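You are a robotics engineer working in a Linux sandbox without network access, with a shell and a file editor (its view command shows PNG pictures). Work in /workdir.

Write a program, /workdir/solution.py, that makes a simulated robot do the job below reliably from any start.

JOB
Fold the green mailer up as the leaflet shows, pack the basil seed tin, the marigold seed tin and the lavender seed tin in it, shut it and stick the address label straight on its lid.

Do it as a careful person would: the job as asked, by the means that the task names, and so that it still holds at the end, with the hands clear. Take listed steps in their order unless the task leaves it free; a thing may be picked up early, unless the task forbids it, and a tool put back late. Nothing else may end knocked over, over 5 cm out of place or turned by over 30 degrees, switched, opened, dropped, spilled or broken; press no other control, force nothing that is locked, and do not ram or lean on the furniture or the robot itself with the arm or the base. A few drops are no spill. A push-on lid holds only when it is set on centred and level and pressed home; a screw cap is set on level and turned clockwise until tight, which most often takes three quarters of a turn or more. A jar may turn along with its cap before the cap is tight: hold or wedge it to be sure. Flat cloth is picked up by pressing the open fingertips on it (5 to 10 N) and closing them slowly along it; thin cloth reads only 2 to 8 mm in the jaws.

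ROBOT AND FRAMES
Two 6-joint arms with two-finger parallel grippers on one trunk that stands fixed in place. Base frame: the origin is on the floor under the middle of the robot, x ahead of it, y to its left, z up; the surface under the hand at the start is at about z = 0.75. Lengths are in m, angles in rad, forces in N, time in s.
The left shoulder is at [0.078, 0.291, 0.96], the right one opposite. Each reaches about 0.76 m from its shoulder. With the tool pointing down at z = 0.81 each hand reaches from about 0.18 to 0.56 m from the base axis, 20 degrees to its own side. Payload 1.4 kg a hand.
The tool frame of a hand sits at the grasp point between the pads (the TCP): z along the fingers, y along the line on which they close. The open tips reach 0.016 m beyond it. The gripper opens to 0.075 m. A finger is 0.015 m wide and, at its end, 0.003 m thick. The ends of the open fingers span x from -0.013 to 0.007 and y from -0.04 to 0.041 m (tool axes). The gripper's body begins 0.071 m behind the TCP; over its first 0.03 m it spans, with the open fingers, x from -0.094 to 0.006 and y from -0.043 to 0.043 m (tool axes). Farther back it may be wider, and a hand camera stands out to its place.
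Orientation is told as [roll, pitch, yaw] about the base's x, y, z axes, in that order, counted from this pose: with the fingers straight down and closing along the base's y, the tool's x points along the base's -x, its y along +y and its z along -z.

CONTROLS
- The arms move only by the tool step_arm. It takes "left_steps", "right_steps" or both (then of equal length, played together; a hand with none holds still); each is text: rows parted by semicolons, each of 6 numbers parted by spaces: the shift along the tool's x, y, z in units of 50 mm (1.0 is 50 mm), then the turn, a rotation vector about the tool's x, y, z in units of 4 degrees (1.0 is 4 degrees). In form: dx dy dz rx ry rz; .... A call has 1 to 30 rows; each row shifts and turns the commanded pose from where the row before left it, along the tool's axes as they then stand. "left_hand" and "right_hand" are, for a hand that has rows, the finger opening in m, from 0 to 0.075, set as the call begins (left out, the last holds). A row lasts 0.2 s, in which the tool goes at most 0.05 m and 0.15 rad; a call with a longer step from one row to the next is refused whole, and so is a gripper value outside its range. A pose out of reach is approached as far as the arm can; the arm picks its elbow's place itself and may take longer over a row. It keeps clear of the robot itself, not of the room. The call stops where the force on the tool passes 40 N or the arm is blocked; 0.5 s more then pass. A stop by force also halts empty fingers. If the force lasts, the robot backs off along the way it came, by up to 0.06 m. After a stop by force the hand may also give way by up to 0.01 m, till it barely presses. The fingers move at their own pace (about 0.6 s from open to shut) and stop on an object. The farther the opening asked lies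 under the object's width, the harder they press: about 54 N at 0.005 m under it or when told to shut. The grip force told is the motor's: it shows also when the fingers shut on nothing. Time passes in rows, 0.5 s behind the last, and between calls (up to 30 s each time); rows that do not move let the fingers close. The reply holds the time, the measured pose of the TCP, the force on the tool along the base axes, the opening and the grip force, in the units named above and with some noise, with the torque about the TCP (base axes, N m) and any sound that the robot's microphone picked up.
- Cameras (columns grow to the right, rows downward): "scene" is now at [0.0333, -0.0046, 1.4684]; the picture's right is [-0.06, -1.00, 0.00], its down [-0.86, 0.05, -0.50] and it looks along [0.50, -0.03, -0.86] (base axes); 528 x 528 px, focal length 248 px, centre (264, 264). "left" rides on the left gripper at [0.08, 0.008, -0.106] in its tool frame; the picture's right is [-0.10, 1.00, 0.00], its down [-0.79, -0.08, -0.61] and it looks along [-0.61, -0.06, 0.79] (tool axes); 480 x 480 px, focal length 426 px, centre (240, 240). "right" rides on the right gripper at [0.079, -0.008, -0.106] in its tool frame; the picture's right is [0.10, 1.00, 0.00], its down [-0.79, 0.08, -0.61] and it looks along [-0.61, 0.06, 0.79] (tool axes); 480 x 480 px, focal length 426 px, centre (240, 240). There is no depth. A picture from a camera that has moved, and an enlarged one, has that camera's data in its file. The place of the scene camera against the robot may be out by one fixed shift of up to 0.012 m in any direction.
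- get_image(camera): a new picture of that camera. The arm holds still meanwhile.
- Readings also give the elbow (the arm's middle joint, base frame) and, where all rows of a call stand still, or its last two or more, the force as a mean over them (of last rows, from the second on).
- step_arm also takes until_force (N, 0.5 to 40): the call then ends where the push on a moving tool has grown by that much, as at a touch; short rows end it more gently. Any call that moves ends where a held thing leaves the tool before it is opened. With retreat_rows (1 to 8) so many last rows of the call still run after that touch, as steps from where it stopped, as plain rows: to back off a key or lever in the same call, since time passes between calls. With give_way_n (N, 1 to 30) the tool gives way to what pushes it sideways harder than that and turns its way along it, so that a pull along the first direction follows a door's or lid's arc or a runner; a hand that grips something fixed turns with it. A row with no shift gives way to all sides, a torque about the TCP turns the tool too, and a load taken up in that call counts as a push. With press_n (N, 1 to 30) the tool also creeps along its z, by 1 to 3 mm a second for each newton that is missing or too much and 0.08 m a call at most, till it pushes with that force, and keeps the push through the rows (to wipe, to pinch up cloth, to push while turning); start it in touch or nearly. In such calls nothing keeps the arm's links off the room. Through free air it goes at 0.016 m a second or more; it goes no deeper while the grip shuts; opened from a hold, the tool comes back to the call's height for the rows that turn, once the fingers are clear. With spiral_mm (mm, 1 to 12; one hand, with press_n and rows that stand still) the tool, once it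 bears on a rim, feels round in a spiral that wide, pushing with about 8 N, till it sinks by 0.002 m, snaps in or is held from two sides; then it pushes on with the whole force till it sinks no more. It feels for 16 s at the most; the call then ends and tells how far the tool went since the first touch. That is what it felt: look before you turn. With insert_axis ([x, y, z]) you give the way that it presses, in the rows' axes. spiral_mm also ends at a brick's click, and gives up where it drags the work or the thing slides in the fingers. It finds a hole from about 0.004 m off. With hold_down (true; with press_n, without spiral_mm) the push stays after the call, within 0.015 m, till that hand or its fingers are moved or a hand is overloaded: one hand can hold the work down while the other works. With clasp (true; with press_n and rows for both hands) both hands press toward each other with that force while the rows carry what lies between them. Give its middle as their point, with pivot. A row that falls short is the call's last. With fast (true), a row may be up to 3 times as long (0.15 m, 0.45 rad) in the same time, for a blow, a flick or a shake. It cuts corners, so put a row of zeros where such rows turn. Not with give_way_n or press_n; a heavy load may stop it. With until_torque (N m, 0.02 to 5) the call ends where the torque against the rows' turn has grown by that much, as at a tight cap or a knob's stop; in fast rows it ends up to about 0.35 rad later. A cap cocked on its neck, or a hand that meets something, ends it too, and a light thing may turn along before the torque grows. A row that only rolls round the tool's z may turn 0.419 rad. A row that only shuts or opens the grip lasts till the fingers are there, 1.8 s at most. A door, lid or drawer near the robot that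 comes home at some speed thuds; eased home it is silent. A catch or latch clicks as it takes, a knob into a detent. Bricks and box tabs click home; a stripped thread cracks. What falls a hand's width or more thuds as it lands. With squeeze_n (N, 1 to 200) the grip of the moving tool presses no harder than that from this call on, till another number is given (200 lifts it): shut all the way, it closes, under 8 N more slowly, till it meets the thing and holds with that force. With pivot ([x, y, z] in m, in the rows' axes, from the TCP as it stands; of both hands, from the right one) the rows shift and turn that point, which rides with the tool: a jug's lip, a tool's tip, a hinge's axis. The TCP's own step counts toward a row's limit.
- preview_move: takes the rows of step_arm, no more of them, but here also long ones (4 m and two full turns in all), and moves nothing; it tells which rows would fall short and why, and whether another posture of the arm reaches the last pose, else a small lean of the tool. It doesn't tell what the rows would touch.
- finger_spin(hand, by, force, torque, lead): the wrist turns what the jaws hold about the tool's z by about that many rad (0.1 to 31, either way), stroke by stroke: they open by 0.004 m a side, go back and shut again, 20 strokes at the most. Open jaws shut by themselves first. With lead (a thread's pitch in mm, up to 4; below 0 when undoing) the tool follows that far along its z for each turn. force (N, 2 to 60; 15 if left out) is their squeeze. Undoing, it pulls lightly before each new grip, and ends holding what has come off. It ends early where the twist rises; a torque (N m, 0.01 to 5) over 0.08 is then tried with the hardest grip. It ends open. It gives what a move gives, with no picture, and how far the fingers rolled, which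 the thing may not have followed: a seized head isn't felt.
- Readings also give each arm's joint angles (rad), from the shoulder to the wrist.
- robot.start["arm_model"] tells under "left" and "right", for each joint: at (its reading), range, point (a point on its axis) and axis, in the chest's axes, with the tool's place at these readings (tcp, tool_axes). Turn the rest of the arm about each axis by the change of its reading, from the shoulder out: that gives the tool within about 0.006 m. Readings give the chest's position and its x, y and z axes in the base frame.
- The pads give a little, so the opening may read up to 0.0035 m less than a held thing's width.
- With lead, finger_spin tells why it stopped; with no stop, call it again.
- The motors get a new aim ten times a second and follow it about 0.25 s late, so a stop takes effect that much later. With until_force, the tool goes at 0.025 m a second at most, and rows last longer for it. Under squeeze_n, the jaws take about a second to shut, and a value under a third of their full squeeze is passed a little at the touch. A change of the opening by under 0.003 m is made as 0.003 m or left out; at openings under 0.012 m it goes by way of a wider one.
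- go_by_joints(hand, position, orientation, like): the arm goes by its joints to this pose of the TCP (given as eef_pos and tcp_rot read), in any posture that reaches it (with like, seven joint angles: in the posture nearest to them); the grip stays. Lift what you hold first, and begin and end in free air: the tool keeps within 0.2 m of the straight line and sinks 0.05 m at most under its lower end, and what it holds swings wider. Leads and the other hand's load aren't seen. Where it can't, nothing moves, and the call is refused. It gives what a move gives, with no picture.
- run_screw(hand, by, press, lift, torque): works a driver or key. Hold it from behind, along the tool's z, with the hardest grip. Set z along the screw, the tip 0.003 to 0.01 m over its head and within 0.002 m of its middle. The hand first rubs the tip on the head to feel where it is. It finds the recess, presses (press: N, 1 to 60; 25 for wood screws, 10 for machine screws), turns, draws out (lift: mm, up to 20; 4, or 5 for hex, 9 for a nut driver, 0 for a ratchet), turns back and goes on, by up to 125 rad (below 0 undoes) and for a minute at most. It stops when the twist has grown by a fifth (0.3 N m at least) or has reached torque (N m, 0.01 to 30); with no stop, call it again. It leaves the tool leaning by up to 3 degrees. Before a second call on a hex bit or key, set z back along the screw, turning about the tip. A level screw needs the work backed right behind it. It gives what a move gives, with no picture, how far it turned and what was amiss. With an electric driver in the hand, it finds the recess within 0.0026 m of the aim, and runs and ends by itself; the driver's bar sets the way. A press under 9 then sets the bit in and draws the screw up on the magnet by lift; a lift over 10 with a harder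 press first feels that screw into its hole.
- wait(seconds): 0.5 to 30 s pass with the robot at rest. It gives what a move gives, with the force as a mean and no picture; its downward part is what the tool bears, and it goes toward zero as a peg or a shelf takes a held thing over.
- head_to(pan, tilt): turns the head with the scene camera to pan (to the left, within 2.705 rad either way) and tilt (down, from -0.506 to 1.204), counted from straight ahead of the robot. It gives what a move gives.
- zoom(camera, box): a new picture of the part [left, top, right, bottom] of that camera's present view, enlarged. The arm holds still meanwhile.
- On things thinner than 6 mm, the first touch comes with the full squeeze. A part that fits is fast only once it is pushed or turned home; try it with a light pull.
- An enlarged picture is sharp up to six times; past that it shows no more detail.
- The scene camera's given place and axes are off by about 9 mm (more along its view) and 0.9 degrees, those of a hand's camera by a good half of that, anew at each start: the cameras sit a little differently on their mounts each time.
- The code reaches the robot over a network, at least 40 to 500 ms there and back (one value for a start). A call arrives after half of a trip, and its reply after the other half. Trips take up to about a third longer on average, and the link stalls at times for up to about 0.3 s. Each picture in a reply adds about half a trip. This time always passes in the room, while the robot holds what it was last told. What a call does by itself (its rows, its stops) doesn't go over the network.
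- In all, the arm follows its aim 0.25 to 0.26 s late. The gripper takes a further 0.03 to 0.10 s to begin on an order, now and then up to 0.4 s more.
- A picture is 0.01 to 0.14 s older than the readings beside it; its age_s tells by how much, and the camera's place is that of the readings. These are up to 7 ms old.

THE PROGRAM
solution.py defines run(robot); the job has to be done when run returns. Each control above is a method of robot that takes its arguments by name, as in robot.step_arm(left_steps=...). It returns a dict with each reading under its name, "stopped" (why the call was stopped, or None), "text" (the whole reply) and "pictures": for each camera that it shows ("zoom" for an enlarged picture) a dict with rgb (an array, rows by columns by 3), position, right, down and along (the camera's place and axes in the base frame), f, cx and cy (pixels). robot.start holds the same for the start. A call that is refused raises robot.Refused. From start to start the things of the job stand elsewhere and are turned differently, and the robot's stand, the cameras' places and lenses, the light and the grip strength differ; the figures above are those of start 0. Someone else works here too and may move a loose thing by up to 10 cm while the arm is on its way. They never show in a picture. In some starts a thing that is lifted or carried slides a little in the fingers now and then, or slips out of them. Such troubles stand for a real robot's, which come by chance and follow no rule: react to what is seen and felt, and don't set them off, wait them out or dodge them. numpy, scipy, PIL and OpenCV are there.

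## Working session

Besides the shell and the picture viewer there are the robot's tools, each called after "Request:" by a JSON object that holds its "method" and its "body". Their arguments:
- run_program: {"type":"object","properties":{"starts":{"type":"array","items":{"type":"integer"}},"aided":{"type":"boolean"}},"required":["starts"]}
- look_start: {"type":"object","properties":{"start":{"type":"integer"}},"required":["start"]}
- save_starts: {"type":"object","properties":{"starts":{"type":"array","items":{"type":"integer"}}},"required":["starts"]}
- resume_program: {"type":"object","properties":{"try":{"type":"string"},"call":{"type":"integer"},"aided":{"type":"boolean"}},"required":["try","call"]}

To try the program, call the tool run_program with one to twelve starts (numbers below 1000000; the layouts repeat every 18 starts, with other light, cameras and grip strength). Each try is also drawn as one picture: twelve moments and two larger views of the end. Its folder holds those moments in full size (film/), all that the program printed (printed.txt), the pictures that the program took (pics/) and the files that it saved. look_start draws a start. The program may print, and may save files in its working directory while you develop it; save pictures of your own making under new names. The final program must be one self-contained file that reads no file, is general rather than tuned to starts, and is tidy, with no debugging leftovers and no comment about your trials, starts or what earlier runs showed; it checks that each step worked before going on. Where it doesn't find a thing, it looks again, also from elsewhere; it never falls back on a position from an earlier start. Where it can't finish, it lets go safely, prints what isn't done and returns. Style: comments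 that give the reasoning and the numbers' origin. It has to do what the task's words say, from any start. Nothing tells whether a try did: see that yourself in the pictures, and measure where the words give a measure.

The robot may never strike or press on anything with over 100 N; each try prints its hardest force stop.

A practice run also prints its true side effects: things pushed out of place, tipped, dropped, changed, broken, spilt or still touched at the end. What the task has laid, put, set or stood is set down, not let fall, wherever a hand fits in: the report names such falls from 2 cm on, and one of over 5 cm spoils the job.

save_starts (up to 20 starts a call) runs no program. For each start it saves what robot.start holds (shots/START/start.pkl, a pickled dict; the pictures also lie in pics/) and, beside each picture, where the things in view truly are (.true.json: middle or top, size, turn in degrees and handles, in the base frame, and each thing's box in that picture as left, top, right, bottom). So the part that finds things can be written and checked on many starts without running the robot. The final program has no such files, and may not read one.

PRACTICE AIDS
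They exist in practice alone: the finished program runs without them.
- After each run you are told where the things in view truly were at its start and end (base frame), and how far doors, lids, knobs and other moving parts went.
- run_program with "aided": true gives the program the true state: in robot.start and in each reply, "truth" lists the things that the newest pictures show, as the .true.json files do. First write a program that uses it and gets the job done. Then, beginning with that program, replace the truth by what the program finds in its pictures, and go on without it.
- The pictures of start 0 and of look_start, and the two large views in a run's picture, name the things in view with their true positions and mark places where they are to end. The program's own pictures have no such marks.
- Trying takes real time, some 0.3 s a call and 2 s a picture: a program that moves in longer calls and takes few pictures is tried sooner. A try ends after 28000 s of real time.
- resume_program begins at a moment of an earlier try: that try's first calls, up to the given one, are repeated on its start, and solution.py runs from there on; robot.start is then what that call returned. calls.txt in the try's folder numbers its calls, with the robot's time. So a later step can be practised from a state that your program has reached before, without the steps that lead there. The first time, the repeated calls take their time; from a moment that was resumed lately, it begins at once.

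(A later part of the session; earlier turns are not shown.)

```bash
cd /workdir; cat src/a_geo.py src/d_moves.py
```

```text
"""Fold the green mailer, pack three seed tins, shut it and label it.

Lengths are in mm, angles in degrees (joints in rad), forces in N. A pose is a 4 x 4 matrix.
The box frame has its origin on the table under the middle of the mailer's floor, x to the right
along the front wall, y toward the lid and z up. "side" is +1 for right and -1 for left.
"""
import re

import cv2
import numpy as np
from scipy.ndimage import map_coordinates
from scipy.optimize import least_squares
from scipy.spatial.distance import cdist
from scipy.spatial.transform import Rotation

X, Y, Z = np.eye(3)
RIGHT, LEFT = 1, -1
NAME = {RIGHT: "right", LEFT: "left"}
TABLE_Z = 750.0  # given with the task


class Trouble(Exception):
    """A step could not be done as planned; the caller looks again and decides."""


# ---------------------------------------------------------------- geometry

def sin(deg):
    return np.sin(np.radians(deg))


def cos(deg):
    return np.cos(np.radians(deg))


def unit(v):
    return np.asarray(v, float) / np.linalg.norm(v)


def cross(a, b):
    return np.array([a[1] * b[2] - a[2] * b[1], a[2] * b[0] - a[0] * b[2], a[0] * b[1] - a[1] * b[0]])


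def exp_rot(v):
    """Rotation matrix of a rotation vector in rad."""
    t = np.linalg.norm(v)
    if t < 1e-12:
        return np.eye(3)
    k = np.array([[0, -v[2], v[1]], [v[2], 0, -v[0]], [-v[1], v[0], 0]]) / t
    return np.eye(3) + np.sin(t) * k + (1 - np.cos(t)) * k @ k


def log_rot(r):
    return Rotation.from_matrix(r).as_rotvec()


def pose(r=np.eye(3), p=(0, 0, 0)):
    t = np.eye(4)
    t[:3, :3], t[:3, 3] = r, p
    return t


def shift(x, y, z):
    return pose(p=(x, y, z))


def turn(axis, deg, about=(0, 0, 0)):
    r = exp_rot(np.asarray(axis, float) * np.radians(deg))
    return pose(r, about - r @ about)


def inverse(t):
    return pose(t[:3, :3].T, -t[:3, :3].T @ t[:3, 3])


def apply(t, points):
    """Moves points by a pose, or by each of a stack of poses."""
    return np.asarray(points, float) @ np.swapaxes(t[..., :3, :3], -1, -2) + (t[:3, 3] if t.ndim == 2 else t[:, None, :3, 3])


def nudge(x):
    """A small pose from three shifts (mm) and three turns (mrad)."""
    return pose(exp_rot(np.asarray(x[3:]) / 1000), x[:3])


def nudge_of(t):
    return np.r_[t[:3, 3], log_rot(t[:3, :3]) * 1000]


def blend(a, b, f):
    w = log_rot(b[:3, :3] @ a[:3, :3].T)
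    return pose(exp_rot(w * f) @ a[:3, :3], a[:3, 3] + f * (b[:3, 3] - a[:3, 3]))


def gap(a, b):
    """Distance (mm) and angle (degrees) between two poses."""
    return np.linalg.norm(a[:3, 3] - b[:3, 3]), np.degrees(np.linalg.norm(log_rot(a[:3, :3] @ b[:3, :3].T)))


def hand_pose(tip, back, camera):
    """Pose of the fingertips: back points from them to the wrist, camera roughly to the camera's side."""
    z = -unit(back)
    x = unit(camera - (np.dot(camera, z)) * z)
    return pose(np.c_[x, cross(z, x), z], tip)


def box_frame(x, y, yaw):
    """Box frame in the base frame; yaw 0 has the lid pointing straight away from the robot."""
    x, y, yaw = np.broadcast_arrays(x, y, yaw)
    o = 0.0 * x
    rows = [[sin(yaw), cos(yaw), o, x], [-cos(yaw), sin(yaw), o, y], [o, o, o + 1, o + TABLE_Z], [o, o, o, o + 1]]
    return np.moveaxis(np.array(rows), (0, 1), (-2, -1))


def place_of(frame):
    return np.array([frame[0, 3], frame[1, 3], np.degrees(np.arctan2(frame[1, 1], frame[0, 1]))])


# ---------------------------------------------------------------- the mailer
# Measured on enlarged pictures of the flat blank. The card is 2 thick and bends about its middle.

FLOOR_X, FLOOR_Y = 85.75, 53.5  # creases of the side walls, and of the front and back walls
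WALL = 49.7                     # height of the walls
EAR_X, TOP_X, INNER_X = 83.3, 135.7, 140.5
LID_Y, WING_X, TUCK_Y = 103.4, 77.3, 207.0
MID = 1.0


def both_halves(half):
    return half + [(-x, y) for x, y in reversed(half)]


def mailer_panels():
    """name: (parent, point on the crease, axis of folding up, outline in the flat blank)."""
    ear = [(EAR_X, 55.2), (128.5, 55.3), (132.3, 59.2), (132.3, 86.2), (107.8, 100.2), (EAR_X, 102.0)]
    tuck = [(73.3, TUCK_Y), (73.3, 233), (71, 242), (64, 250), (53, 253.3)]
    wing = [(WING_X, 104.5), (88.5, 109.5), (99.5, 119.5), (109.5, 134), (119.1, 149.8), (119.1, 189.4), (WING_X, 204.7)]
    panels = {
        "floor": (None, None, None, both_halves([(FLOOR_X, -FLOOR_Y), (FLOOR_X, FLOOR_Y)])),
        "front": ("floor", (0, -FLOOR_Y), -X, both_halves([(EAR_X, -103.0), (EAR_X, -FLOOR_Y)])),
        "back": ("floor", (0, FLOOR_Y), X, both_halves([(EAR_X, FLOOR_Y), (EAR_X, LID_Y)])),
        "lid": ("back", (0, LID_Y), X, both_halves([(WING_X, LID_Y), (WING_X, TUCK_Y)])),
        "tuck": ("lid", (0, TUCK_Y), X, both_halves(tuck))}
    for side in (RIGHT, LEFT):
        def strip(x0, x1, y0, y1):
            return [(x0, -y0), (x1, -y1), (x1, y1), (x0, y0)]
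        parts = {"front ear": ("front", EAR_X, [(x, -y) for x, y in reversed(ear)]),
                 "back ear": ("back", EAR_X, ear),
                 "outer": ("floor", FLOOR_X, strip(FLOOR_X, TOP_X, 53.8, 53.8)),
                 "top": (("outer", side), TOP_X, strip(TOP_X, INNER_X, 51.8, 51.5)),
                 "inner": (("top", side), INNER_X, strip(INNER_X, 188.5, 51.5, 48.3)),
                 "wing": ("lid", WING_X, wing)}
        for name, (parent, crease, outline) in parts.items():
            outline = [(side * x, y) for x, y in outline][::side]
            panels[name, side] = (parent, (side * crease, 0), -side * Y, outline)
    return {name: (parent, at and np.array([*at, MID]), axis, np.array([(x, y, MID) for x, y in outline]))
            for name, (parent, at, axis, outline) in panels.items()}


PANELS = mailer_panels()


def panel_poses(angles):
    """For each panel, the pose that takes its points from the flat blank to the box frame."""
    poses = {"floor": np.eye(4)}
    for name, (parent, at, axis, _) in PANELS.items():
        if parent:
            poses[name] = poses[parent] @ turn(axis, angles.get(name, 0), at)
    return poses


# ---------------------------------------------------------------- the arms

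TIP = shift(0, 0, 16)  # the fingertips end 16 beyond the TCP
DOWN = np.diag([-1.0, 1, -1])
JOINTS = [0, 1, 3, 4, 5, 6]  # the third of the seven readings is a dummy
# From readings of small free moves and of pressing on the table: a joint stays put until its aim
# leads by SLACK (rad), and gives way by 1 / STIFFNESS (rad per N mm).
SLACK = np.array([.005, .020, .010, .009, .011, .011])
STIFFNESS = np.array([70, 70, 70, 10, 10.5, 10]) * 1000.0
LEVER = np.array([450, 450, 400, 250, 200, 100])  # about how far a rad of each joint moves the hand
# How an arm differs from its readings, from fits to hand pictures. The rows: the joints' zeros (mrad), their
# sag (mrad per N m), and the places of the hand's camera and of the whole arm (mm and mrad).
USUAL_ERRORS = np.array([[0, 0, 5, 0, 0, 0], [0, .8, .8, 8.5, 4, 0], [0, 0, 0, 0, 0, 0], [5, 0, -3, 0, -18, 0]])
ERROR_SPREADS = np.array([[10, 10, 12, 50, 30, 60], [.1, .7, 1.5, 3, 5, .1], [4, 4, 7, 5, 5, 5], [14, 5, 3, 6, 3, .1]])
PLAY = np.array([1.5, 1.2, .3, 0, 1.3, 1.5]) / 1000  # rad by which a joint trails its motor


def tcp_pose(reply, name):
    return pose(Rotation.from_euler("xyz", reply[name + "_tcp_rot"]).as_matrix() @ DOWN, np.array(reply[name + "_eef_pos"]) * 1000)


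def camera_pose(data):
    axes = Rotation.from_matrix(np.c_[data["right"], data["down"], data["along"]]).as_matrix()
    return pose(axes, np.array(data["position"]) * 1000)


class Arm:
    """Kinematics of one arm, with the errors of its readings as far as they have been measured."""

    def __init__(self, start, side):
        self.side, self.name = side, NAME[side]
        model, chest = start["arm_model"][self.name], np.array(start["chest position"])
        self.at, self.range = np.array(model["at"])[JOINTS], np.array(model["range"])[JOINTS]
        self.points = (np.array(model["point"])[JOINTS] + chest) * 1000
        self.axes = np.array([unit(a) for a in np.array(model["axis"])[JOINTS]])
        axes = Rotation.from_matrix(np.array(model["tool_axes"]).T).as_matrix()
        self.tool = pose(axes, (np.array(model["tcp"]) + chest) * 1000)
        self.lens = inverse(tcp_pose(start, self.name)) @ camera_pose(start["pictures"][self.name])
        self.set_errors(np.zeros(24))
        # Link lengths for the closed-form solution, with the upper arm upright and the rest level.
        tcp, p, _ = self.chain([0, 0, np.pi / 2, 0, np.pi / 2, 0])
        self.foot, self.shoulder = p[0, :2], np.array([p[1, 0] - p[0, 0], p[1, 2]])
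        self.upper, self.fore = np.linalg.norm(p[2] - p[1]), np.linalg.norm(p[3] - p[2])
        self.crook = np.arctan2(p[3, 2] - p[2, 2], p[3, 0] - p[2, 0])
        self.knuckle = p[4, 0] - p[3, 0]
        self.wrist = apply(inverse(tcp @ TIP), [p[4, 0], p[5, 1], p[5, 2]])

    def set_errors(self, x):
        """x counts in spreads from what is usual."""
        offset, sag, mount, stand = USUAL_ERRORS + ERROR_SPREADS * x.reshape(4, 6)
        self.offset, self.sag, self.mount = offset / 1000, sag / 1000, nudge(mount)
        self.stand = shift(*self.points[0]) @ nudge(stand) @ shift(*-self.points[0])
        self.unstand = inverse(self.stand)

    def chain(self, q):
        """TCP pose, and a point and the direction of each joint's axis."""
        r, p, points, axes = np.eye(3), np.zeros(3), [], []
        for point, axis, angle in zip(self.points, self.axes, q - self.at):
            points.append(r @ point + p)
            axes.append(r @ axis)
            step = exp_rot(axis * angle)
            p, r = p + r @ (point - step @ point), r @ step
        return pose(r, p) @ self.tool, np.array(points), np.array(axes)

    def jacobian(self, q):
        tcp, points, axes = self.chain(q)
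        tip = tcp @ TIP
        return np.vstack([np.cross(axes, tip[:3, 3] - points).T, axes.T]), tip

    def gravity(self, q):
        """Rough torque of the arm's weight about each joint (N m); it only has to scale the sag."""
        tcp, p, axes = self.chain(q)
        at = np.array([p[1], (p[1] + p[2]) / 2, (p[2] + p[3]) / 2, (p[3] + p[4]) / 2, p[5], p[5] + 40 * tcp[:3, 2]])
        mass = np.array([0, 1.4, 1.0, .45, .4, .7])
        return np.array([cross(mass[j:] @ (at[j:] - p[j]), -.00981 * Z) @ axes[j] for j in range(6)])

    def true_joints(self, q):
        return q + self.offset + self.sag * self.gravity(q)

    def tip(self, q):
        """Where the fingertips truly are at the joint readings q."""
        return self.stand @ self.chain(self.true_joints(q))[0] @ TIP

    def camera(self, q):
        return self.tip(q) @ inverse(TIP) @ self.lens @ self.mount

    def closed_form(self, tip):
        """True joint angles, elbow up, and the room (rad) left to limits, full stretch and singular poses.
        Takes one pose or a stack of them."""
        def dot(a, b):
            return (a * b).sum(-1)

        tip = self.unstand @ tip
        x, z = tip[..., :3, 0], tip[..., :3, 2]
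        wrist = tip[..., :3, :3] @ self.wrist + tip[..., :3, 3]
        out = (wrist - [*self.foot, 0]) * [1, 1, 0]
        radius = np.sqrt(dot(out, out))
        u = out / radius[..., None]
        n = u[..., [1, 0, 2]] * [-1, 1, 0]
        pitch = np.arctan2(-z[..., 2], dot(z, u))
        a5 = u * np.sin(pitch)[..., None] + Z * np.cos(pitch)[..., None]
        r = radius - self.shoulder[0] - self.knuckle * np.cos(pitch)
        h = wrist[..., 2] - self.shoulder[1] + self.knuckle * np.sin(pitch)
        c = (r * r + h * h - self.upper ** 2 - self.fore ** 2) / (2 * self.upper * self.fore)
        bend = np.arccos(np.clip(c, -1, 1))
        q2 = np.arctan2(r, h) - np.arctan2(self.fore * np.sin(bend), self.upper + self.fore * np.cos(bend))
        q3, q5 = bend + self.crook, np.arccos(np.clip(self.side * dot(z, n), -1, 1))
        # The left arm is the mirror image of the right one.
        q = np.stack([self.side * np.arctan2(u[..., 1], u[..., 0]), q2, q3, pitch + np.pi / 2 - q2 - q3, q5,
                      self.side * np.arctan2(dot(x, np.cross(a5, z)), -dot(x, a5))], -1)
        low, high = self.range.T + self.offset
        return q, np.min([np.minimum(q - low, high - q).min(-1), np.where(c < 1, bend - .25, .75 - c),
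                          np.minimum(q5, np.pi - q5) - .25, (radius - 90) / 150], 0)

    def regular(self, q):
        """Whether rows can lead through q: elbow and wrist bent, the wrist in front of the shoulder."""
        out = self.shoulder[0] + self.upper * np.sin(q[1]) + self.fore * np.sin(q[1] + q[2] - self.crook)
        return q[2] - self.crook > .2 and .2 < q[4] < np.pi - .2 and out + self.knuckle * np.sin(q[1] + q[2] + q[3]) > 70

    def refine(self, tip, q):
        for _ in range(6):
            j, now = self.jacobian(q)
            error = np.r_[tip[:3, 3] - now[:3, 3], log_rot(tip[:3, :3] @ now[:3, :3].T)]
            if np.abs(error[:3]).max() < .01 and np.abs(error[3:]).max() < 1e-4:
                break
            q = q + np.linalg.lstsq(j, error, rcond=1e-6)[0]
        return q

    def solve(self, tip):
        """Joint readings at which the fingertips are truly at this pose."""
        q, room = self.closed_form(tip)
        if room > -.1:
            q = self.refine(self.unstand @ tip, q)
            q = q - self.offset - self.sag * self.gravity(q)
            if min((q - self.range[:, 0]).min(), (self.range[:, 1] - q).min()) > .025:
                return q
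        raise Trouble(f"the {self.name} hand can't reach {np.round(tip[:3, 3])}")

    def room(self, tips):
        return self.closed_form(np.array(tips))[1].min()


# ---------------------------------------------------------------- the hands' poses, in the box frame

PARKED = np.array([-.8, -.2, 1.95, 1.15, 1.57, 0])  # joints: drawn back and swung out of the scene camera's view


def lean(right, back):
    """Direction from the fingertips to the wrist of a hand that leans by so many degrees."""
    return unit([np.tan(np.radians(right)), np.tan(np.radians(back)), 1])


def back_off(distance):
    return shift(0, 0, -distance)


def touching(point, back, camera, finger=None, width=0):
    """Pose that has at point the camera-side corner of the fingertip which lies toward finger."""
    axes = hand_pose((0, 0, 0), back, camera)
    across = 0 if finger is None else np.sign(axes[:3, 1] @ finger) * width / 2
    return shift(*(point - apply(axes, (6, across, 0)))) @ axes


def along(keys, parts):
    keys = np.array(keys, float)
    return [a + (b - a) * f for a, b in zip(keys, keys[1:]) for f in np.linspace(0, 1, parts + 1)[1:]]


def holds(side, spots, force, *states, leans=(14, 25, 36)):
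    """Shut fingers that press on one of the spots, leaning any way that clears the card in these states."""
    card, roles = Obstacles([panel for angles in states for panel in mailer_blocks(np.eye(4), angles, spots[0][2] + 6)]), []
    for slope in leans:
        for heading, twist in grid(range(0, 360, 30), (0, -45, 45, -90, 90) if slope < 30 else (0, -45, 45)):
            back, camera = (cos(heading) * sin(slope), sin(heading) * sin(slope), cos(slope)), (cos(heading + twist), sin(heading + twist), 0)
            roles += [Role(side, [(touching(np.array(spot), back, np.array(camera)), 0)], force) for spot in spots]
    return [role for role in roles if card.distance(role.balls[:, :3], role.balls[:, 3]) > 3]


def drag_grips(angles):
    """Both hands on the flat blank or on the shut lid, far enough apart to turn it."""
    spots = [(58, 0, 51)] if angles["lid"] > 70 else [(110, 0, 2), (55, 0, 2), (55, 150, 2)]
    return teams(*[holds(side, [(side * x, y, z) for x, y, z in spots], 8, angles, leans=(8, 22)) for side in (RIGHT, LEFT)], 20)


def wall_grips(angle):
    """Pinches on the front wall, beside its thumb notch."""
    wall = panel_poses({"front": angle})["front"]
    tips = [wall @ hand_pose((x, -FLOOR_Y - 25, MID), (sin(out * camera), -cos(out), 0), camera * X)
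            for out in (15, 0, 35, -15) for camera in (1, -1) for x in (-35, 35)]
    return alone(*[Role(side, [(tip, 30), (tip @ back_off(40), 30)]) for tip in tips for side in (RIGHT, LEFT)])


class Edge:
    """The free edge of a flat flap. A fingertip is too blunt to get under it. So one finger presses on
    the card behind the crease, the other squeezes against the edge and lifts it by friction as the
    hand tilts; the crease keeps enough of that bend for a fingertip."""
    opening = 40

    def __init__(self, point, outward, span, camera, camera_lean, slope=30):
        self.point, self.outward, self.span, self.camera, self.slope = np.array(point, float), outward, span, camera, slope
        self.upright = Z + camera * np.tan(np.radians(camera_lean))

    def pry(self, tilt):
        # Turned by 4 degrees so that the fingertip's lowest corner meets the edge first.
        heel = self.point - self.span * self.outward + 2 * Z
        flat = touching(heel, self.upright, self.camera, -self.outward, self.span + 6)
        return turn(cross(self.outward, Z), tilt, heel) @ turn(cross(self.outward, self.camera), 4, heel) @ flat

    def lift(self, inward, z):
        """The hand leans outward by its slope, and the outer fingertip is so far within the flat edge."""
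        back = self.upright + self.outward * np.tan(np.radians(self.slope))
        return touching(self.point - inward * self.outward + z * Z, back, self.camera, self.outward, self.opening)

    def role(self, side, *poses):
        return Role(side, [(self.pry(0), self.span + 6), (self.pry(28), self.span), *poses], PRY_FORCE, self)


PRY_FORCE = 18
FRONT_EDGES = [Edge((x, -103, 0), -Y, 62, camera * X, camera_lean, slope)
               for slope in (30, 20) for camera_lean in (16, 28, 5) for x in (-70, 70, -40, 40) for camera in (1, -1)]
# The back wall is folded with the lid pointing to the right: the robot is then toward +x.
TUCK_EDGE = Edge((0, 253.3, 0), Y, 62, X, 10, 35)


def side_edge(side):
    return Edge((side * 188.5, -22, 0), side * X, 46, -Y, 14)


def front_arc(edge, angle):
    radius = np.interp(angle, [10, 60], [45, 38])
    return edge.lift(WALL - radius * cos(angle), 1 + radius * sin(angle))


def lid_grasp(back, lid, x=-15, y=TUCK_Y - 11):
    """The jaws reach over the tuck onto the lid and hold both as one flat piece."""
    return panel_poses({"back": back, "lid": lid})["lid"] @ hand_pose((x, y, MID), (sin(9), cos(9), 0), X)


def ear_push(side, wall, angle, wall_angle):
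    """Shut fingers on the outside of an ear of the "front" or "back" wall. A push high up would tip the
    wall inward and jam the ear on the card below it, so the tips begin low and rise. Later they sink
    again, and their drag keeps the wall from being pushed outward."""
    out, end = np.interp(angle, [20, 80], [41, 34]), -1 if wall == "front" else 1
    ear = panel_poses({wall: wall_angle, (wall + " ear", side): angle})[wall + " ear", side]
    x, y, _ = apply(ear, (side * (EAR_X + out), end * (FLOOR_Y + 14), -5))
    at = x, y, np.interp(angle, [0, 55, 150], [11, 25, 15])
    if wall == "front":
        return hand_pose(at, lean(side * 42, np.interp(angle, [10, 150], [-18, 7])), side * X)
    # Held sideways, the hand clears the lid's wing.
    return hand_pose(at, lean(side * np.interp(angle, [40, 120], [42, 28]), np.interp(angle, [10, 150], [4, -33])), -Y)


def ear_grasp(side, wall, wall_angle):
    """Pinch from above on an ear that is folded in."""
    _, crease, axis, _ = PANELS[wall]
    end = np.sign(crease[1])
    return turn(axis, wall_angle - 90, crease) @ hand_pose((side * EAR_X, end * (FLOOR_Y - 27), 28), lean(0, -12 - 8 * end), -Y)


def inner_wall(side, outer, roll):
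    """roll is the angle of the inner wall against the outer one; the narrow top takes little of it."""
    return panel_poses({("outer", side): outer, ("top", side): roll / 8, ("inner", side): roll * 7 / 8})["inner", side]


def on_inner_wall(side, outer, roll, depth):
    return apply(inner_wall(side, outer, roll), (side * (188.5 - depth), -12, 0))


def rim_push(side, roll, overlap, off=0):
    """Shut, upright fingers with the inner wall's rim on their back, so much above the tip. Pushed
    edgewise like this, the inner wall rises and the outer wall stays flat."""
    return touching(on_inner_wall(side, 0, roll, 0) + (side * (3.5 + off), 0, -overlap), lean(0, -14), -Y)


def face_push(side, roll):
    return touching(on_inner_wall(side, 0, roll, 19), lean(side * 25, -14), -Y, -side * X, 6)


def inner_grasp(side, outer, roll):
    return inner_wall(side, outer, roll) @ hand_pose((side * 166.5, -6, MID), (side * cos(14), -sin(14), 0), -Y)


def straddle(side, outer, height, slope, width):
    """The outer finger's tip on the outer wall, height from its crease; the other finger is over the box."""
    at = apply(turn(-side * Y, outer, (side * FLOOR_X, 0, MID)), (side * (FLOOR_X + height), -12, 0))
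    return touching(at, lean(side * slope, -14), -Y, side * X, width)


def ridge_press(side, swing, height, width=58):
    """The inner finger keeps the rolled wall shut with its straight edge, while the open hand swings
    round it by so many degrees until the other finger stands over the wall's ridge."""
    back = lean(side * np.interp(swing, [0, 80], [0, -4]), np.interp(swing, [0, 60], [-14, -28]))
    return touching(np.array([side * 80.5, -18, height]), back, (side * sin(swing), -cos(swing), 0), (-side, -1, 0), width)


def ridge_hold(side, y=0):
    """The sloping side of the shut fingers lies on a finished side wall, the hand well outside the box."""
    return hand_pose((side * 87, y, 52), lean(side * 34, 0), (-side * cos(35), -sin(35), 0)) @ shift(13, 0, 9)


def lid_poses(opened, tuck=0):
    """The panels with the tray finished and the lid opened by so many degrees; 90 is upright."""
    return panel_poses({"back": 90, "lid": 90 - opened, "tuck": tuck})


def tuck_grasp(side, out, opened=90, tuck=0):
    """Pinch over the tuck's rim; the hand leans out to its own side by so many degrees."""
    return lid_poses(opened, tuck)["tuck"] @ hand_pose((side * (out - 10), TUCK_Y + 19, MID), (side * sin(out), cos(out), 0), side * X)


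def over_tuck(side, out, opened, tuck):
    """The open jaws stand upright over the tuck's rim, the back finger the nearer to it."""
    rim, upright = (apply(lid_poses(*angles)["tuck"], TUCK_EDGE.point) for angles in ((opened, tuck), (90, 0)))
    return shift(*(rim - upright + (opened - 90) * np.array([0, -.3, .1]))) @ tuck_grasp(side, out)


def wing_push(side, angle):
    """Shut fingers on the outside of a wing of the upright lid."""
    wing = panel_poses({"back": 90, ("wing", side): angle})["wing", side]
    at = apply(wing, (side * (WING_X + np.interp(angle, [20, 80], [26, 29])), LID_Y + 60, -5))
    return hand_pose(at, lean(side * 52, np.interp(angle, [0, 150], [8, -35])), side * X)


def lid_push(side, opened, width, forward):
    """The back finger is on the lid's outside, 27 from the tuck's crease, or hooks that crease while
    the lid leans back. The hand leans forward by so many degrees."""
    lid = lid_poses(opened)["lid"]
    at = apply(lid, (side * 10, TUCK_Y - 27, 0)) if opened < 90 else apply(lid, (side * 10, TUCK_Y, 0)) - np.interp(opened, [90, 130], [27, 20]) * Z
    return touching(at, lean(side * 22, -forward), side * X, Y, width)


def wedge(opened, tuck):
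    """The arguments of lid_push that put the front fingertip on the tuck, as far from the crease."""
    return opened, 54 * cos(tuck / 2) + 2, tuck / 2 - opened


def tin_grasp(foot, toward):
    """Pinch on a tin that stands at foot; the hand leans 25 degrees toward its camera's side."""
    return hand_pose(np.add(foot, 6 * Z), Z + np.tan(np.radians(25)) * np.array(toward), np.array(toward))


# The first tin goes to the back, the others in front of it on either side: 7 apart and clear of the wings.
TIN_PLACES = {"basil": tin_grasp((0, 20, 2), -Y), "marigold": tin_grasp((43, -5, 2), -X),
              "lavender": tin_grasp((-43, -5, 2), (-cos(20), -sin(20), 0))}


# The leaflet has the label 20 right of the lid's middle, its long side from front to back.
LABEL_HALF = np.array([30, 47.5, 0])
LABEL_AT = np.array([20, FLOOR_Y - (TUCK_Y - LID_Y) / 2, 51])
LABEL_GRIPS = [(40, 1, 0), (45, 1, 0), (40, 1, 10), (45, 1, 10), (40, 1, 20)]  # pitch, camera and swing, the best first


def label_pinch(tip, ahead, pitch, camera, swing):
    """The jaws on the end of a label that runs toward ahead. They slope by pitch and are swung in their
    own plane; camera is 1 to have the camera on the left."""
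    return hand_pose(tip, Z * sin(pitch) - ahead * cos(pitch), camera * cross(Z, ahead)) @ turn(Y, swing)


def label_lay(slope, grip, free=80):
    """The label's far end is on the lid, and its free length rises to the jaws at this slope."""
    return label_pinch(LABEL_AT + (0, LABEL_HALF[1] - free * cos(slope), free * sin(slope)), Y, *grip)


def lid_touch(side, x, y, out=25, back=0):
    return touching(LABEL_AT + (x, y, 0), lean(side * out, back), side * X)
```

```bash
cd /workdir; cat src/b_motion.py
```

```text
# ---------------------------------------------------------------- keeping clear

def block(centre, size):
    """An obstacle: centre is a pose or a point."""
    centre = np.asarray(centre, float)
    return inverse(centre if centre.ndim == 2 else shift(*centre)), np.array(size) / 2


ROBOT = [block((-30, 0, 700), (90, 90, 1400)), block((50, 0, 825), (240, 850, 80))]  # its pole and its shoulders' plate


def mailer_blocks(frame, angles, above=-np.inf):
    """The panels that reach higher than above."""
    poses = panel_poses(angles)
    return [block(frame @ poses[name] @ shift(*(p.min(0) + p.max(0)) / 2), np.ptp(p, axis=0) + 2 * Z)
            for name, (_, _, _, p) in PANELS.items() if apply(poses[name], p)[:, 2].max() > above]


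# Balls (x, y, z, radius) that fill a finger and the hand, from the fingertips; after the given sizes and
# the hand cameras' pictures. A finger is a wedge: straight on the camera's side, sloping on the other.
FINGER = np.array([(0, 1, -4, 5), (-3, 2, -15, 8), (-11, 3, -28, 13), (-6, 6, -45, 12), (-32, 6, -48, 12),
                   (-8, 11, -66, 15), (-42, 11, -67, 15), (-78, 12, -74, 16)], float)
PALM = np.array([(x, y, -92, 22) for x in (-14, -45, -76) for y in (-26, 0, 26)] +
                [(-44, 0, -128, 31), (-44, 0, -155, 31), (20, 0, -136, 14), (50, 0, -136, 14), (86, 0, -135, 27)], float)


def hand_balls(width):
    finger = FINGER + (0, width / 2, 0, 0)
    return np.vstack([finger, finger * (1, -1, 1, 1), PALM])


def placed(balls, at):
    return np.c_[apply(at, balls[:, :3]), balls[:, 3]]


def arm_balls(arm, q, width):
    """Balls that fill the hand, the wrist and forearm, and the upper arm with the shoulder."""
    tcp, p, axes = arm.chain(arm.true_joints(q))
    tcp, p = arm.stand @ tcp, apply(arm.stand, p)
    wrist = p[4] + axes[4] * ((p[5] - p[4]) @ axes[4])
    fore = [wrist + np.outer([-20, 18, 55], axes[4]), p[3] + np.outer([-20, 20], axes[3]), np.linspace(p[2], p[3], 7)]
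    upper = [np.linspace(p[1], p[2], 5)[:-1], p[0] - np.outer([0, 45], Z)]
    return placed(hand_balls(width), tcp @ TIP), np.c_[np.vstack(fore), [44, 46, 50, 44, 44] + [38] * 7], np.c_[np.vstack(upper), np.full(6, 50)]


def apart(a, b):
    return (cdist(a[:, :3], b[:, :3]) - a[:, 3:] - b[:, 3]).min()


class Obstacles:
    def __init__(self, blocks, balls=np.array([[0, 0, 0, 0.0]])):
        self.blocks, self.balls = blocks, balls

    def distance(self, centres, radii=0):
        """From the blocks to a set of balls, or to each of a stack of sets."""
        least = np.inf
        for frame, half in self.blocks:
            beyond = np.abs(apply(frame, centres)) - half
            outside = np.sqrt((np.maximum(beyond, 0) ** 2).sum(-1))
            least = np.minimum(least, (outside + np.minimum(beyond.max(-1), 0) - radii).min(-1))
        return least

    def clearance(self, arm, q, width):
        hand, fore, upper = arm_balls(arm, q, width)
        moving = np.vstack([hand, fore])
        return min(self.distance(moving[:, :3], moving[:, 3]), apart(self.balls, moving),
                   apart(upper, np.vstack([hand, self.balls])), apart(hand[-3:], fore[3:]) + 12)


def find_route(arm, start, goal, width, obstacles):
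    """Joint-space corners from start to goal that keep clear; grows a tree from either end."""
    def clearance(q):
        return obstacles.clearance(arm, q, width)

    ends = [(q, clearance(q)) for q in (start, goal)]

    def free(a, b):
        for q in np.linspace(a, b, 2 + int(np.abs(b - a) @ LEVER / 14))[1:]:
            # 22 mm on the way, less only next to an end that is itself closer to something
            need = min([22] + [c - 2 + .05 * np.abs(q - end) @ LEVER for end, c in ends])
            if clearance(q) < need or not arm.regular(q):
                return False
        return True

    if free(start, goal):
        return [goal]
    random, trees = np.random.default_rng(0), ([[start]], [[goal]])
    for attempt in range(400):
        via = start + (goal - start) * random.choice([0, .5, 1]) + random.normal(size=6) * min(.15 + attempt / 150, .6)
        via = np.clip(via, arm.range[:, 0] + .1, arm.range[:, 1] - .1)
        if not arm.regular(via) or clearance(via) < 22:
            continue
        ways = [min(tree, key=lambda way: np.abs(way[-1] - via) @ LEVER) for tree in trees]
        joined = [free(way[-1], via) for way in ways]
        if all(joined):
            corners, route = ways[0] + [via] + ways[1][::-1], [start]
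            while len(corners) > 1:
                far = next(i for i in range(len(corners) - 1, 0, -1) if i == 1 or free(corners[0], corners[i]))
                corners = corners[far:]
                route.append(corners[0])
            return route[1:]
        for tree, way, ok in zip(trees, ways, joined):
            if ok:
                tree.append(way + [via])
    raise Trouble(f"no clear way for the {arm.name} hand")


# ---------------------------------------------------------------- choosing a place on the table

def card_points(angles):
    poses = panel_poses(angles)
    points = np.vstack([apply(poses[name], np.vstack([p, (p + np.roll(p, 1, 0)) / 2])) for name, (_, _, _, p) in PANELS.items()])
    return points[np.unique(np.round(points / 25), axis=0, return_index=True)[1]]


def grid(*axes):
    return np.stack(np.meshgrid(*axes), -1).reshape(-1, len(axes))


class Role:
    """What a hand does in a part of a step: the telling poses (box frame) with their openings, the
    force with which it presses down in the first of them, and what the step needs to carry it out."""

    def __init__(self, side, poses, force=0, how=None):
        self.side, self.poses, self.force, self.how, self.tip = side, poses, force, how, poses[0][0]
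        self.balls = np.vstack([placed(hand_balls(width), tip) for tip, width in poses])


def teams(workers, helpers, room=3):
    """The pairs of roles that the two hands can play without meeting."""
    return [(a, b) for a in workers for b in helpers if a.side != b.side and apart(a.balls, b.balls) > room]


def alone(*roles):
    return [(role,) for role in roles]


class Placer:
    """Rates places (x, y, yaw) of the mailer for a step. A step has parts, and each part is a list of
    the teams that could do it. A rating of 1 is ample room, 0 is none."""

    def __init__(self, arms, things, edge, angles):
        self.arms, self.things, self.edge = arms, Obstacles([*ROBOT, *things]), edge
        self.card, self.robot = card_points(angles), Obstacles(ROBOT)
        # The floor may overhang the table's edge until the folded lid brings the weight forward.
        self.footing = [(x, y, 0) for x in (-35, 35) for y in (-50 if angles["tuck"] > 60 else -20, 50)]

    def on_table(self, places):
        frames = box_frame(*places.T)
        supported = apply(frames, self.footing)[..., 0].min(-1) - self.edge
        return np.minimum(1 + supported / 15, .3 + self.things.distance(apply(frames, self.card)) / 20)

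    def bound(self, role, places):
        """Ratings of the hand and the joints; quick, for many places at once."""
        frames, rating = box_frame(*places.T), np.ones(len(places))
        for tip, _ in role.poses:
            left = rating > 0
            rating[left] = np.minimum(rating[left], self.arms[role.side].closed_form(frames[left] @ tip)[1] / .3)
        if role.force:  # it needs the table under it
            rating = np.minimum(rating, ((frames @ role.tip)[:, 0, 3] - self.edge - 5) / 25)
        left = rating > 0
        rating[left] = np.minimum(rating[left], self.things.distance(apply(frames[left], role.balls[:, :3]), role.balls[:, 3]) / 25)
        return rating

    def whole_arm(self, role, place):
        """The rating of the rest of the arm, and the balls that the hand and the forearm fill."""
        frame, arm, rating, filled = box_frame(*place), self.arms[role.side], 1, []
        tray = Obstacles([block(frame @ shift(0, 0, 25), (174, 108, 52))])
        for tip, width in role.poses:
            q = arm.closed_form(frame @ tip)[0] - arm.offset
            hand, fore, upper = arm_balls(arm, q, width)
            filled.append((hand, fore))
            rating = min(rating, self.things.distance(fore[:, :3], fore[:, 3]) / 25, apart(upper, hand) / 25, apart(hand[-3:], fore[3:]) / 15,
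                         ((fore[:, 2] - fore[:, 3]).min() - TABLE_Z) / 25, tray.distance(fore[:, :3], fore[:, 3]) / 15)
            # The robot checks the aim, which lies far below a hand that presses, and it goes by its readings.
            if tip is role.tip:
                q = q - role.force * arm.jacobian(q)[0][2] / STIFFNESS
                rating = min(rating, .4 + min((q - arm.range[:, 0]).min(), (arm.range[:, 1] - q).min()) / .15)
            aimed = placed(hand_balls(width), arm.chain(q)[0] @ TIP)
            rating = min(rating, .2 + self.robot.distance(aimed[:, :3], aimed[:, 3]) / 20)
        return rating, *map(np.vstack, zip(*filled))

    def together(self, team, place, known):
        """The rating of a team's arms; known keeps those of single roles at this place."""
        known.update({role: self.whole_arm(role, place) for role in team if role not in known})
        ratings, hands, fores = zip(*[known[role] for role in team])
        if len(team) == 1 or min(ratings) < 0:
            return min(ratings)
        return min(*ratings, apart(fores[0], np.vstack([hands[1], fores[1]])) / 20, apart(hands[0], fores[1]) / 20)

    def bounds(self, part, places):
        """A row of bounds for each team."""
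        known = {role: self.bound(role, places) for role in {role for team in part for role in team}}
        return np.array([np.minimum(known[team[0]], known[team[-1]]) for team in part])

    def cast(self, parts, place, bounds=None, least=0):
        """The rating of a place, and the best team for each part. Of teams that are as good, the first."""
        rating, chosen = 1, []
        for part, bound in zip(parts, bounds or [self.bounds(part, place[None])[:, 0] for part in parts]):
            top, best, known = least, None, {}
            for k in np.argsort(-bound, kind="stable"):
                if min(bound[k], rating) <= top or len(known) > (25 if bounds else 200):
                    break
                score = min(bound[k], self.together(part[k], place, known))
                if score > top:
                    top, best = score, part[k]
            if not best:
                return 0, None
            rating = min(rating, top)
            chosen.append(best)
        return rating, chosen

    def best(self, parts, near):
        """The best place and its rating; of equally good ones, the nearest."""
        best, top, rated = near, -np.inf, 0
        coarse = grid(np.arange(self.edge + 20, 520, 14), np.arange(-300, 170, 16), np.arange(-108, 61, 6))
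        for fine in (False, True):
            places = best + grid(*np.outer([5, 6, 2], np.arange(-2, 3))) if fine else coarse
            places = places[self.on_table(places) > 0]
            for part in parts:
                places = places[self.bounds(alone(*{team[0] for team in part}), places).max(0) > 0]
            bounds = [self.bounds(part, places) for part in parts]
            bound = np.min([self.on_table(places)] + [b.max(0) for b in bounds], 0)
            cost = np.hypot(*(places - near)[:, :2].T) / 1500 + np.abs(places - near)[:, 2] / 400
            for k in np.argsort(cost - bound)[:120]:
                if bound[k] - cost[k] > top:
                    rating = min(bound[k], self.cast(parts, places[k], [b[:, k] for b in bounds], max(0, top + cost[k]))[0])
                    if rating > 0 and rating - cost[k] > top:
                        best, top, rated = places[k], rating - cost[k], rating
        return best, rated

    def way(self, start, goal, grips):
        """Places that lead round the other things toward goal, as far as one of the teams reaches, and that team."""
        vias = (start + goal) / 2 + grid(*np.outer([25, 25, (goal - start)[2] / 10], np.arange(-4, 5)))
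        f = np.linspace(0, 1, 13)[:, None, None]
        ways = np.swapaxes((1 - f) ** 2 * start + 2 * f * (1 - f) * (2 * vias - (start + goal) / 2) + f ** 2 * goal, 0, 1)
        lack = 1 - np.minimum(self.on_table(ways.reshape(-1, 3)), 1).reshape(len(ways), -1)
        length = np.linalg.norm(np.diff(ways, axis=1) * [1, 1, 2], axis=2).sum(1)
        way = ways[np.argmin((lack ** 2).sum(1) + length / 300)]

        def merit(ratings):
            ratings = np.minimum.accumulate(ratings)
            count = (ratings > .15).sum()
            return count + min(ratings[count - 1], .6) if count else 0

        bounds, top, best, known = self.bounds(grips, way), 2, None, [{} for _ in way]
        for k in sorted(range(len(grips)), key=lambda k: -merit(bounds[k])):
            if merit(bounds[k]) > top:
                for i in range(0, int(merit(bounds[k])), 2):
                    bounds[k, i] = min(bounds[k, i], self.together(grips[k], way[i], known[i]))
                if merit(bounds[k]) > top:
                    top, best = merit(bounds[k]), grips[k]
        if not best:
            raise Trouble("the mailer can't be moved from where it lies")
        return way[:int(top)], best


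# ---------------------------------------------------------------- moving

def between(a, b, step, twist):
    """Poses after a up to b, at most step mm and twist degrees apart."""
    distance, angle = gap(a, b)
    n = max(1, int(np.ceil(max(distance / step, angle / twist))))
    return [blend(a, b, k / n) for k in range(1, n + 1)]


class Hand:
    """One arm's readings and orders. Its soft, sticky joints are aimed beyond where they are to go:
    by the slack, by what the wanted push bends them, and by a trim learnt from the readings."""

    def __init__(self, start, side):
        self.arm, self.side, self.name, self.adrift = Arm(start, side), side, NAME[side], False
        self.read(start)
        self.start_anew()

    def read(self, reply):
        self.tcp = tcp_pose(reply, self.name)
        # The pose is given with more digits than the joints.
        self.q = self.arm.refine(self.tcp @ TIP, np.array(reply[self.name + "_joint angles"])[JOINTS])
        self.width = reply[self.name + "_gripper_width"] * 1000
        self.force = np.array(reply[self.name + "_ft_force"])
        self.adrift |= f"{self.name} hand out of reach" in reply.get("text", "")

    def start_anew(self):
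        """After a stop, the robot counts rows from where the hand is."""
        self.aim, self.goal, self.target = self.tcp, self.q, self.q
        self.lead, self.trim, self.push = np.zeros(6), np.zeros(6), np.zeros(3)

    @property
    def tip(self):
        return self.arm.tip(self.q)

    @property
    def wanted(self):
        return self.arm.tip(self.goal)

    @property
    def lag(self):
        return self.wanted[:3, 3] - self.tip[:3, 3]

    def aims(self, goals, push, trim):
        """TCP aims for a run of joint goals; push and trim fade to their new values over five rows."""
        aims = []
        for k, goal in enumerate(goals, 1):
            f = min(1, k / min(5, len(goals)))
            force = self.push + f * (push - self.push)
            target = goal + self.trim + f * (trim - self.trim) + force @ self.arm.jacobian(goal)[0][:3] / STIFFNESS
            self.lead = np.clip(self.lead + 8 * (target - self.target), -SLACK, SLACK)
            self.target = target
            aims.append(self.arm.chain(target + self.lead)[0])
        self.goal, self.push, self.trim = goals[-1], push, trim
        return aims

    def row(self, aim):
        step, self.aim = inverse(self.aim) @ aim, aim
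        return " ".join(f"{v:.5f}" for v in np.r_[step[:3, 3] / 50, np.degrees(log_rot(step[:3, :3])) / 4])

    def corrected_trim(self, limit, free=None):
        """The trim that takes up what the hand lacks (but not along free), pushing with limit N at most."""
        j, _ = self.arm.jacobian(self.q)
        error = j @ (self.goal - self.q)
        if free is not None:
            error[:3] -= free * (error[:3] @ free)
        trim = self.trim + .8 * np.linalg.solve(j, error)
        force = np.linalg.solve(j.T, STIFFNESS * trim)[:3]
        return trim * min(1, limit / (np.linalg.norm(force) + 1e-9))


class Body:
    """Moves of one or both hands. Poses are those of the fingertips, in the base frame."""

    def __init__(self, robot):
        self.robot, self.clicks = robot, 0
        self.hands = {side: Hand(robot.start, side) for side in (RIGHT, LEFT)}

    def call(self, control, **arguments):
        reply = getattr(self.robot, control)(**arguments)
        for hand in self.hands.values():
            hand.read(reply)
        self.clicks += "".join(re.findall("heard:.*", reply["text"])).count("click")
        return reply

    def play(self, goals, widths={}, pushes={}, trims={}, **options):
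        """Plays lists of joint goals, a row each. Pushes stay until changed, trims end unless given."""
        count = max(map(len, goals.values()))
        aims = {side: self.hands[side].aims(run + run[-1:] * (count - len(run)), np.array(pushes.get(side, self.hands[side].push), float),
                                            trims.get(side, np.zeros(6))) for side, run in goals.items()}
        options.update({NAME[side] + "_hand": width / 1000 for side, width in widths.items()})
        while count:
            rows, numbers = {side: [] for side in aims}, []
            for k in range(count):
                # A call has up to 30 rows, each up to 50 mm and 8.6 degrees long.
                legs = {side: (self.hands[side].aim, run[k]) for side, run in aims.items()}
                parts = max(len(between(*leg, 48, 8.3)) for leg in legs.values())
                if len(numbers) + parts > 30:
                    break
                numbers += [k] * parts
                for side, leg in legs.items():
                    rows[side] += [self.hands[side].row(blend(*leg, (i + 1) / parts)) for i in range(parts)]
            stop = self.call("step_arm", **options, **{NAME[side] + "_steps": ";".join(run) for side, run in rows.items()})["stopped"]
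            done = numbers[-1] + 1
            if stop and "left the tool" in stop:
                # Card that gives way in the jaws ends the call as well. Both hands then lose their aims.
                row = re.search(r"row (\d+)", stop)
                done = numbers[min(int(row[1]), len(numbers)) - 1] if row else 0
                for side, hand in self.hands.items():
                    aims.setdefault(side, [hand.aim] * count)
                    hand.aim = hand.tcp
            elif stop:
                for hand in self.hands.values():
                    hand.start_anew()
                raise Trouble(f"a move was stopped: {stop}")
            aims, count = {side: run[done:] for side, run in aims.items()}, count - done

    def joint_goals(self, paths, step):
        """Straight legs through each hand's poses; both hands take each leg in the same time."""
        paths = {side: [self.hands[side].wanted] + (p if isinstance(p, list) else [p]) for side, p in paths.items()}
        goals = {side: [] for side in paths}
        for k in range(max(map(len, paths.values())) - 1):
            legs = {side: (p + p[-1:] * (k + 1))[k:k + 2] for side, p in paths.items()}
            n = max(len(between(*leg, step, min(step * .4, 7))) for leg in legs.values())
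            for side, leg in legs.items():
                goals[side] += [self.hands[side].arm.solve(blend(*leg, (i + 1) / n)) for i in range(n)]
        return goals

    def move(self, paths, step=12, widths={}, pushes={}, keep=False):
        """step is the way per row of 0.2 s; keep retains the trims."""
        goals = {side: run + run[-1:] for side, run in self.joint_goals(paths, step).items()}
        self.play(goals, widths, pushes, {side: self.hands[side].trim * keep for side in paths})

    def follow(self, paths, limit, step=8, rows=2, free=None, widths={}, pushes={}):
        """Moves against a resistance: a few rows at a time, each time making up for the lag."""
        goals = self.joint_goals(paths, step)
        for first in range(0, max(map(len, goals.values())), rows):
            self.play({side: run[first:first + rows] for side, run in goals.items()}, {} if first else widths, pushes,
                      {side: self.hands[side].corrected_trim(limit, free) for side in paths})

    def settle(self, side, limit=4, within=1.2, rounds=3, free=None):
        hand = self.hands[side]
        for _ in range(rounds):
            lag = hand.lag if free is None else hand.lag - free * (hand.lag @ free)
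            if np.linalg.norm(lag) < within:
                break
            self.play({side: [hand.goal] * 2}, trims={side: hand.corrected_trim(limit, free)})

    def press(self, side, force, rows=5):
        hand = self.hands[side]
        self.play({side: [hand.goal] * rows}, pushes={side: force}, trims={side: hand.trim})

    def grip(self, side, width, squeeze=200):
        hand = self.hands[side]
        self.play({side: [hand.goal] * (6 if squeeze < 200 else 3)}, {side: width}, trims={side: hand.trim}, squeeze_n=squeeze)

    def obstacles(self, side, blocks):
        other = self.hands[-side]
        return Obstacles(blocks, np.vstack(arm_balls(other.arm, other.q, other.width)))

    def travel(self, side, goal, blocks, width=None):
        """Through free air to a pose or to joint angles, round the blocks and the other arm."""
        hand = self.hands[side]
        goal = hand.arm.solve(goal) if np.ndim(goal) == 2 else np.array(goal, float)
        route = find_route(hand.arm, hand.goal, goal, max(hand.width, width or 0), self.obstacles(side, blocks))
        goals = []
        for a, b in zip([hand.goal] + route, route):
            fine = np.linspace(a, b, 40)
            tcps = [hand.arm.chain(q)[0] for q in fine]
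            # Rows of 35 mm or 7 degrees, and no joint faster than 0.12 rad a row.
            rows = np.cumsum([0] + [max(*(gap(s, t) / np.array([35, 7])), np.abs(fine[1] - a).max() / .12, 1e-6)
                                    for s, t in zip(tcps, tcps[1:])])
            goals += [a + (b - a) * f for f in np.interp(np.linspace(0, rows[-1], int(rows[-1]) + 2), rows, np.linspace(0, 1, 40))]
        self.play({side: goals + [goal]}, {} if width is None else {side: width}, {side: np.zeros(3)})
        if hand.adrift or np.abs(hand.q - goal).max() > .08:
            # The robot has cut a row short and counts on from elsewhere; an absolute order sets that right.
            tcp = hand.arm.chain(goal)[0]
            self.call("go_by_joints", hand=hand.name, position=list(tcp[:3, 3] / 1000), like=list(np.insert(goal, 2, 0)),
                      orientation=list(Rotation.from_matrix(tcp[:3, :3] @ DOWN).as_euler("xyz")))
            hand.aim, hand.lead, hand.adrift = tcp, np.zeros(6), False
            if np.abs(hand.q - goal).max() > .08:
                raise Trouble(f"the {hand.name} hand did not get where it was sent")
```

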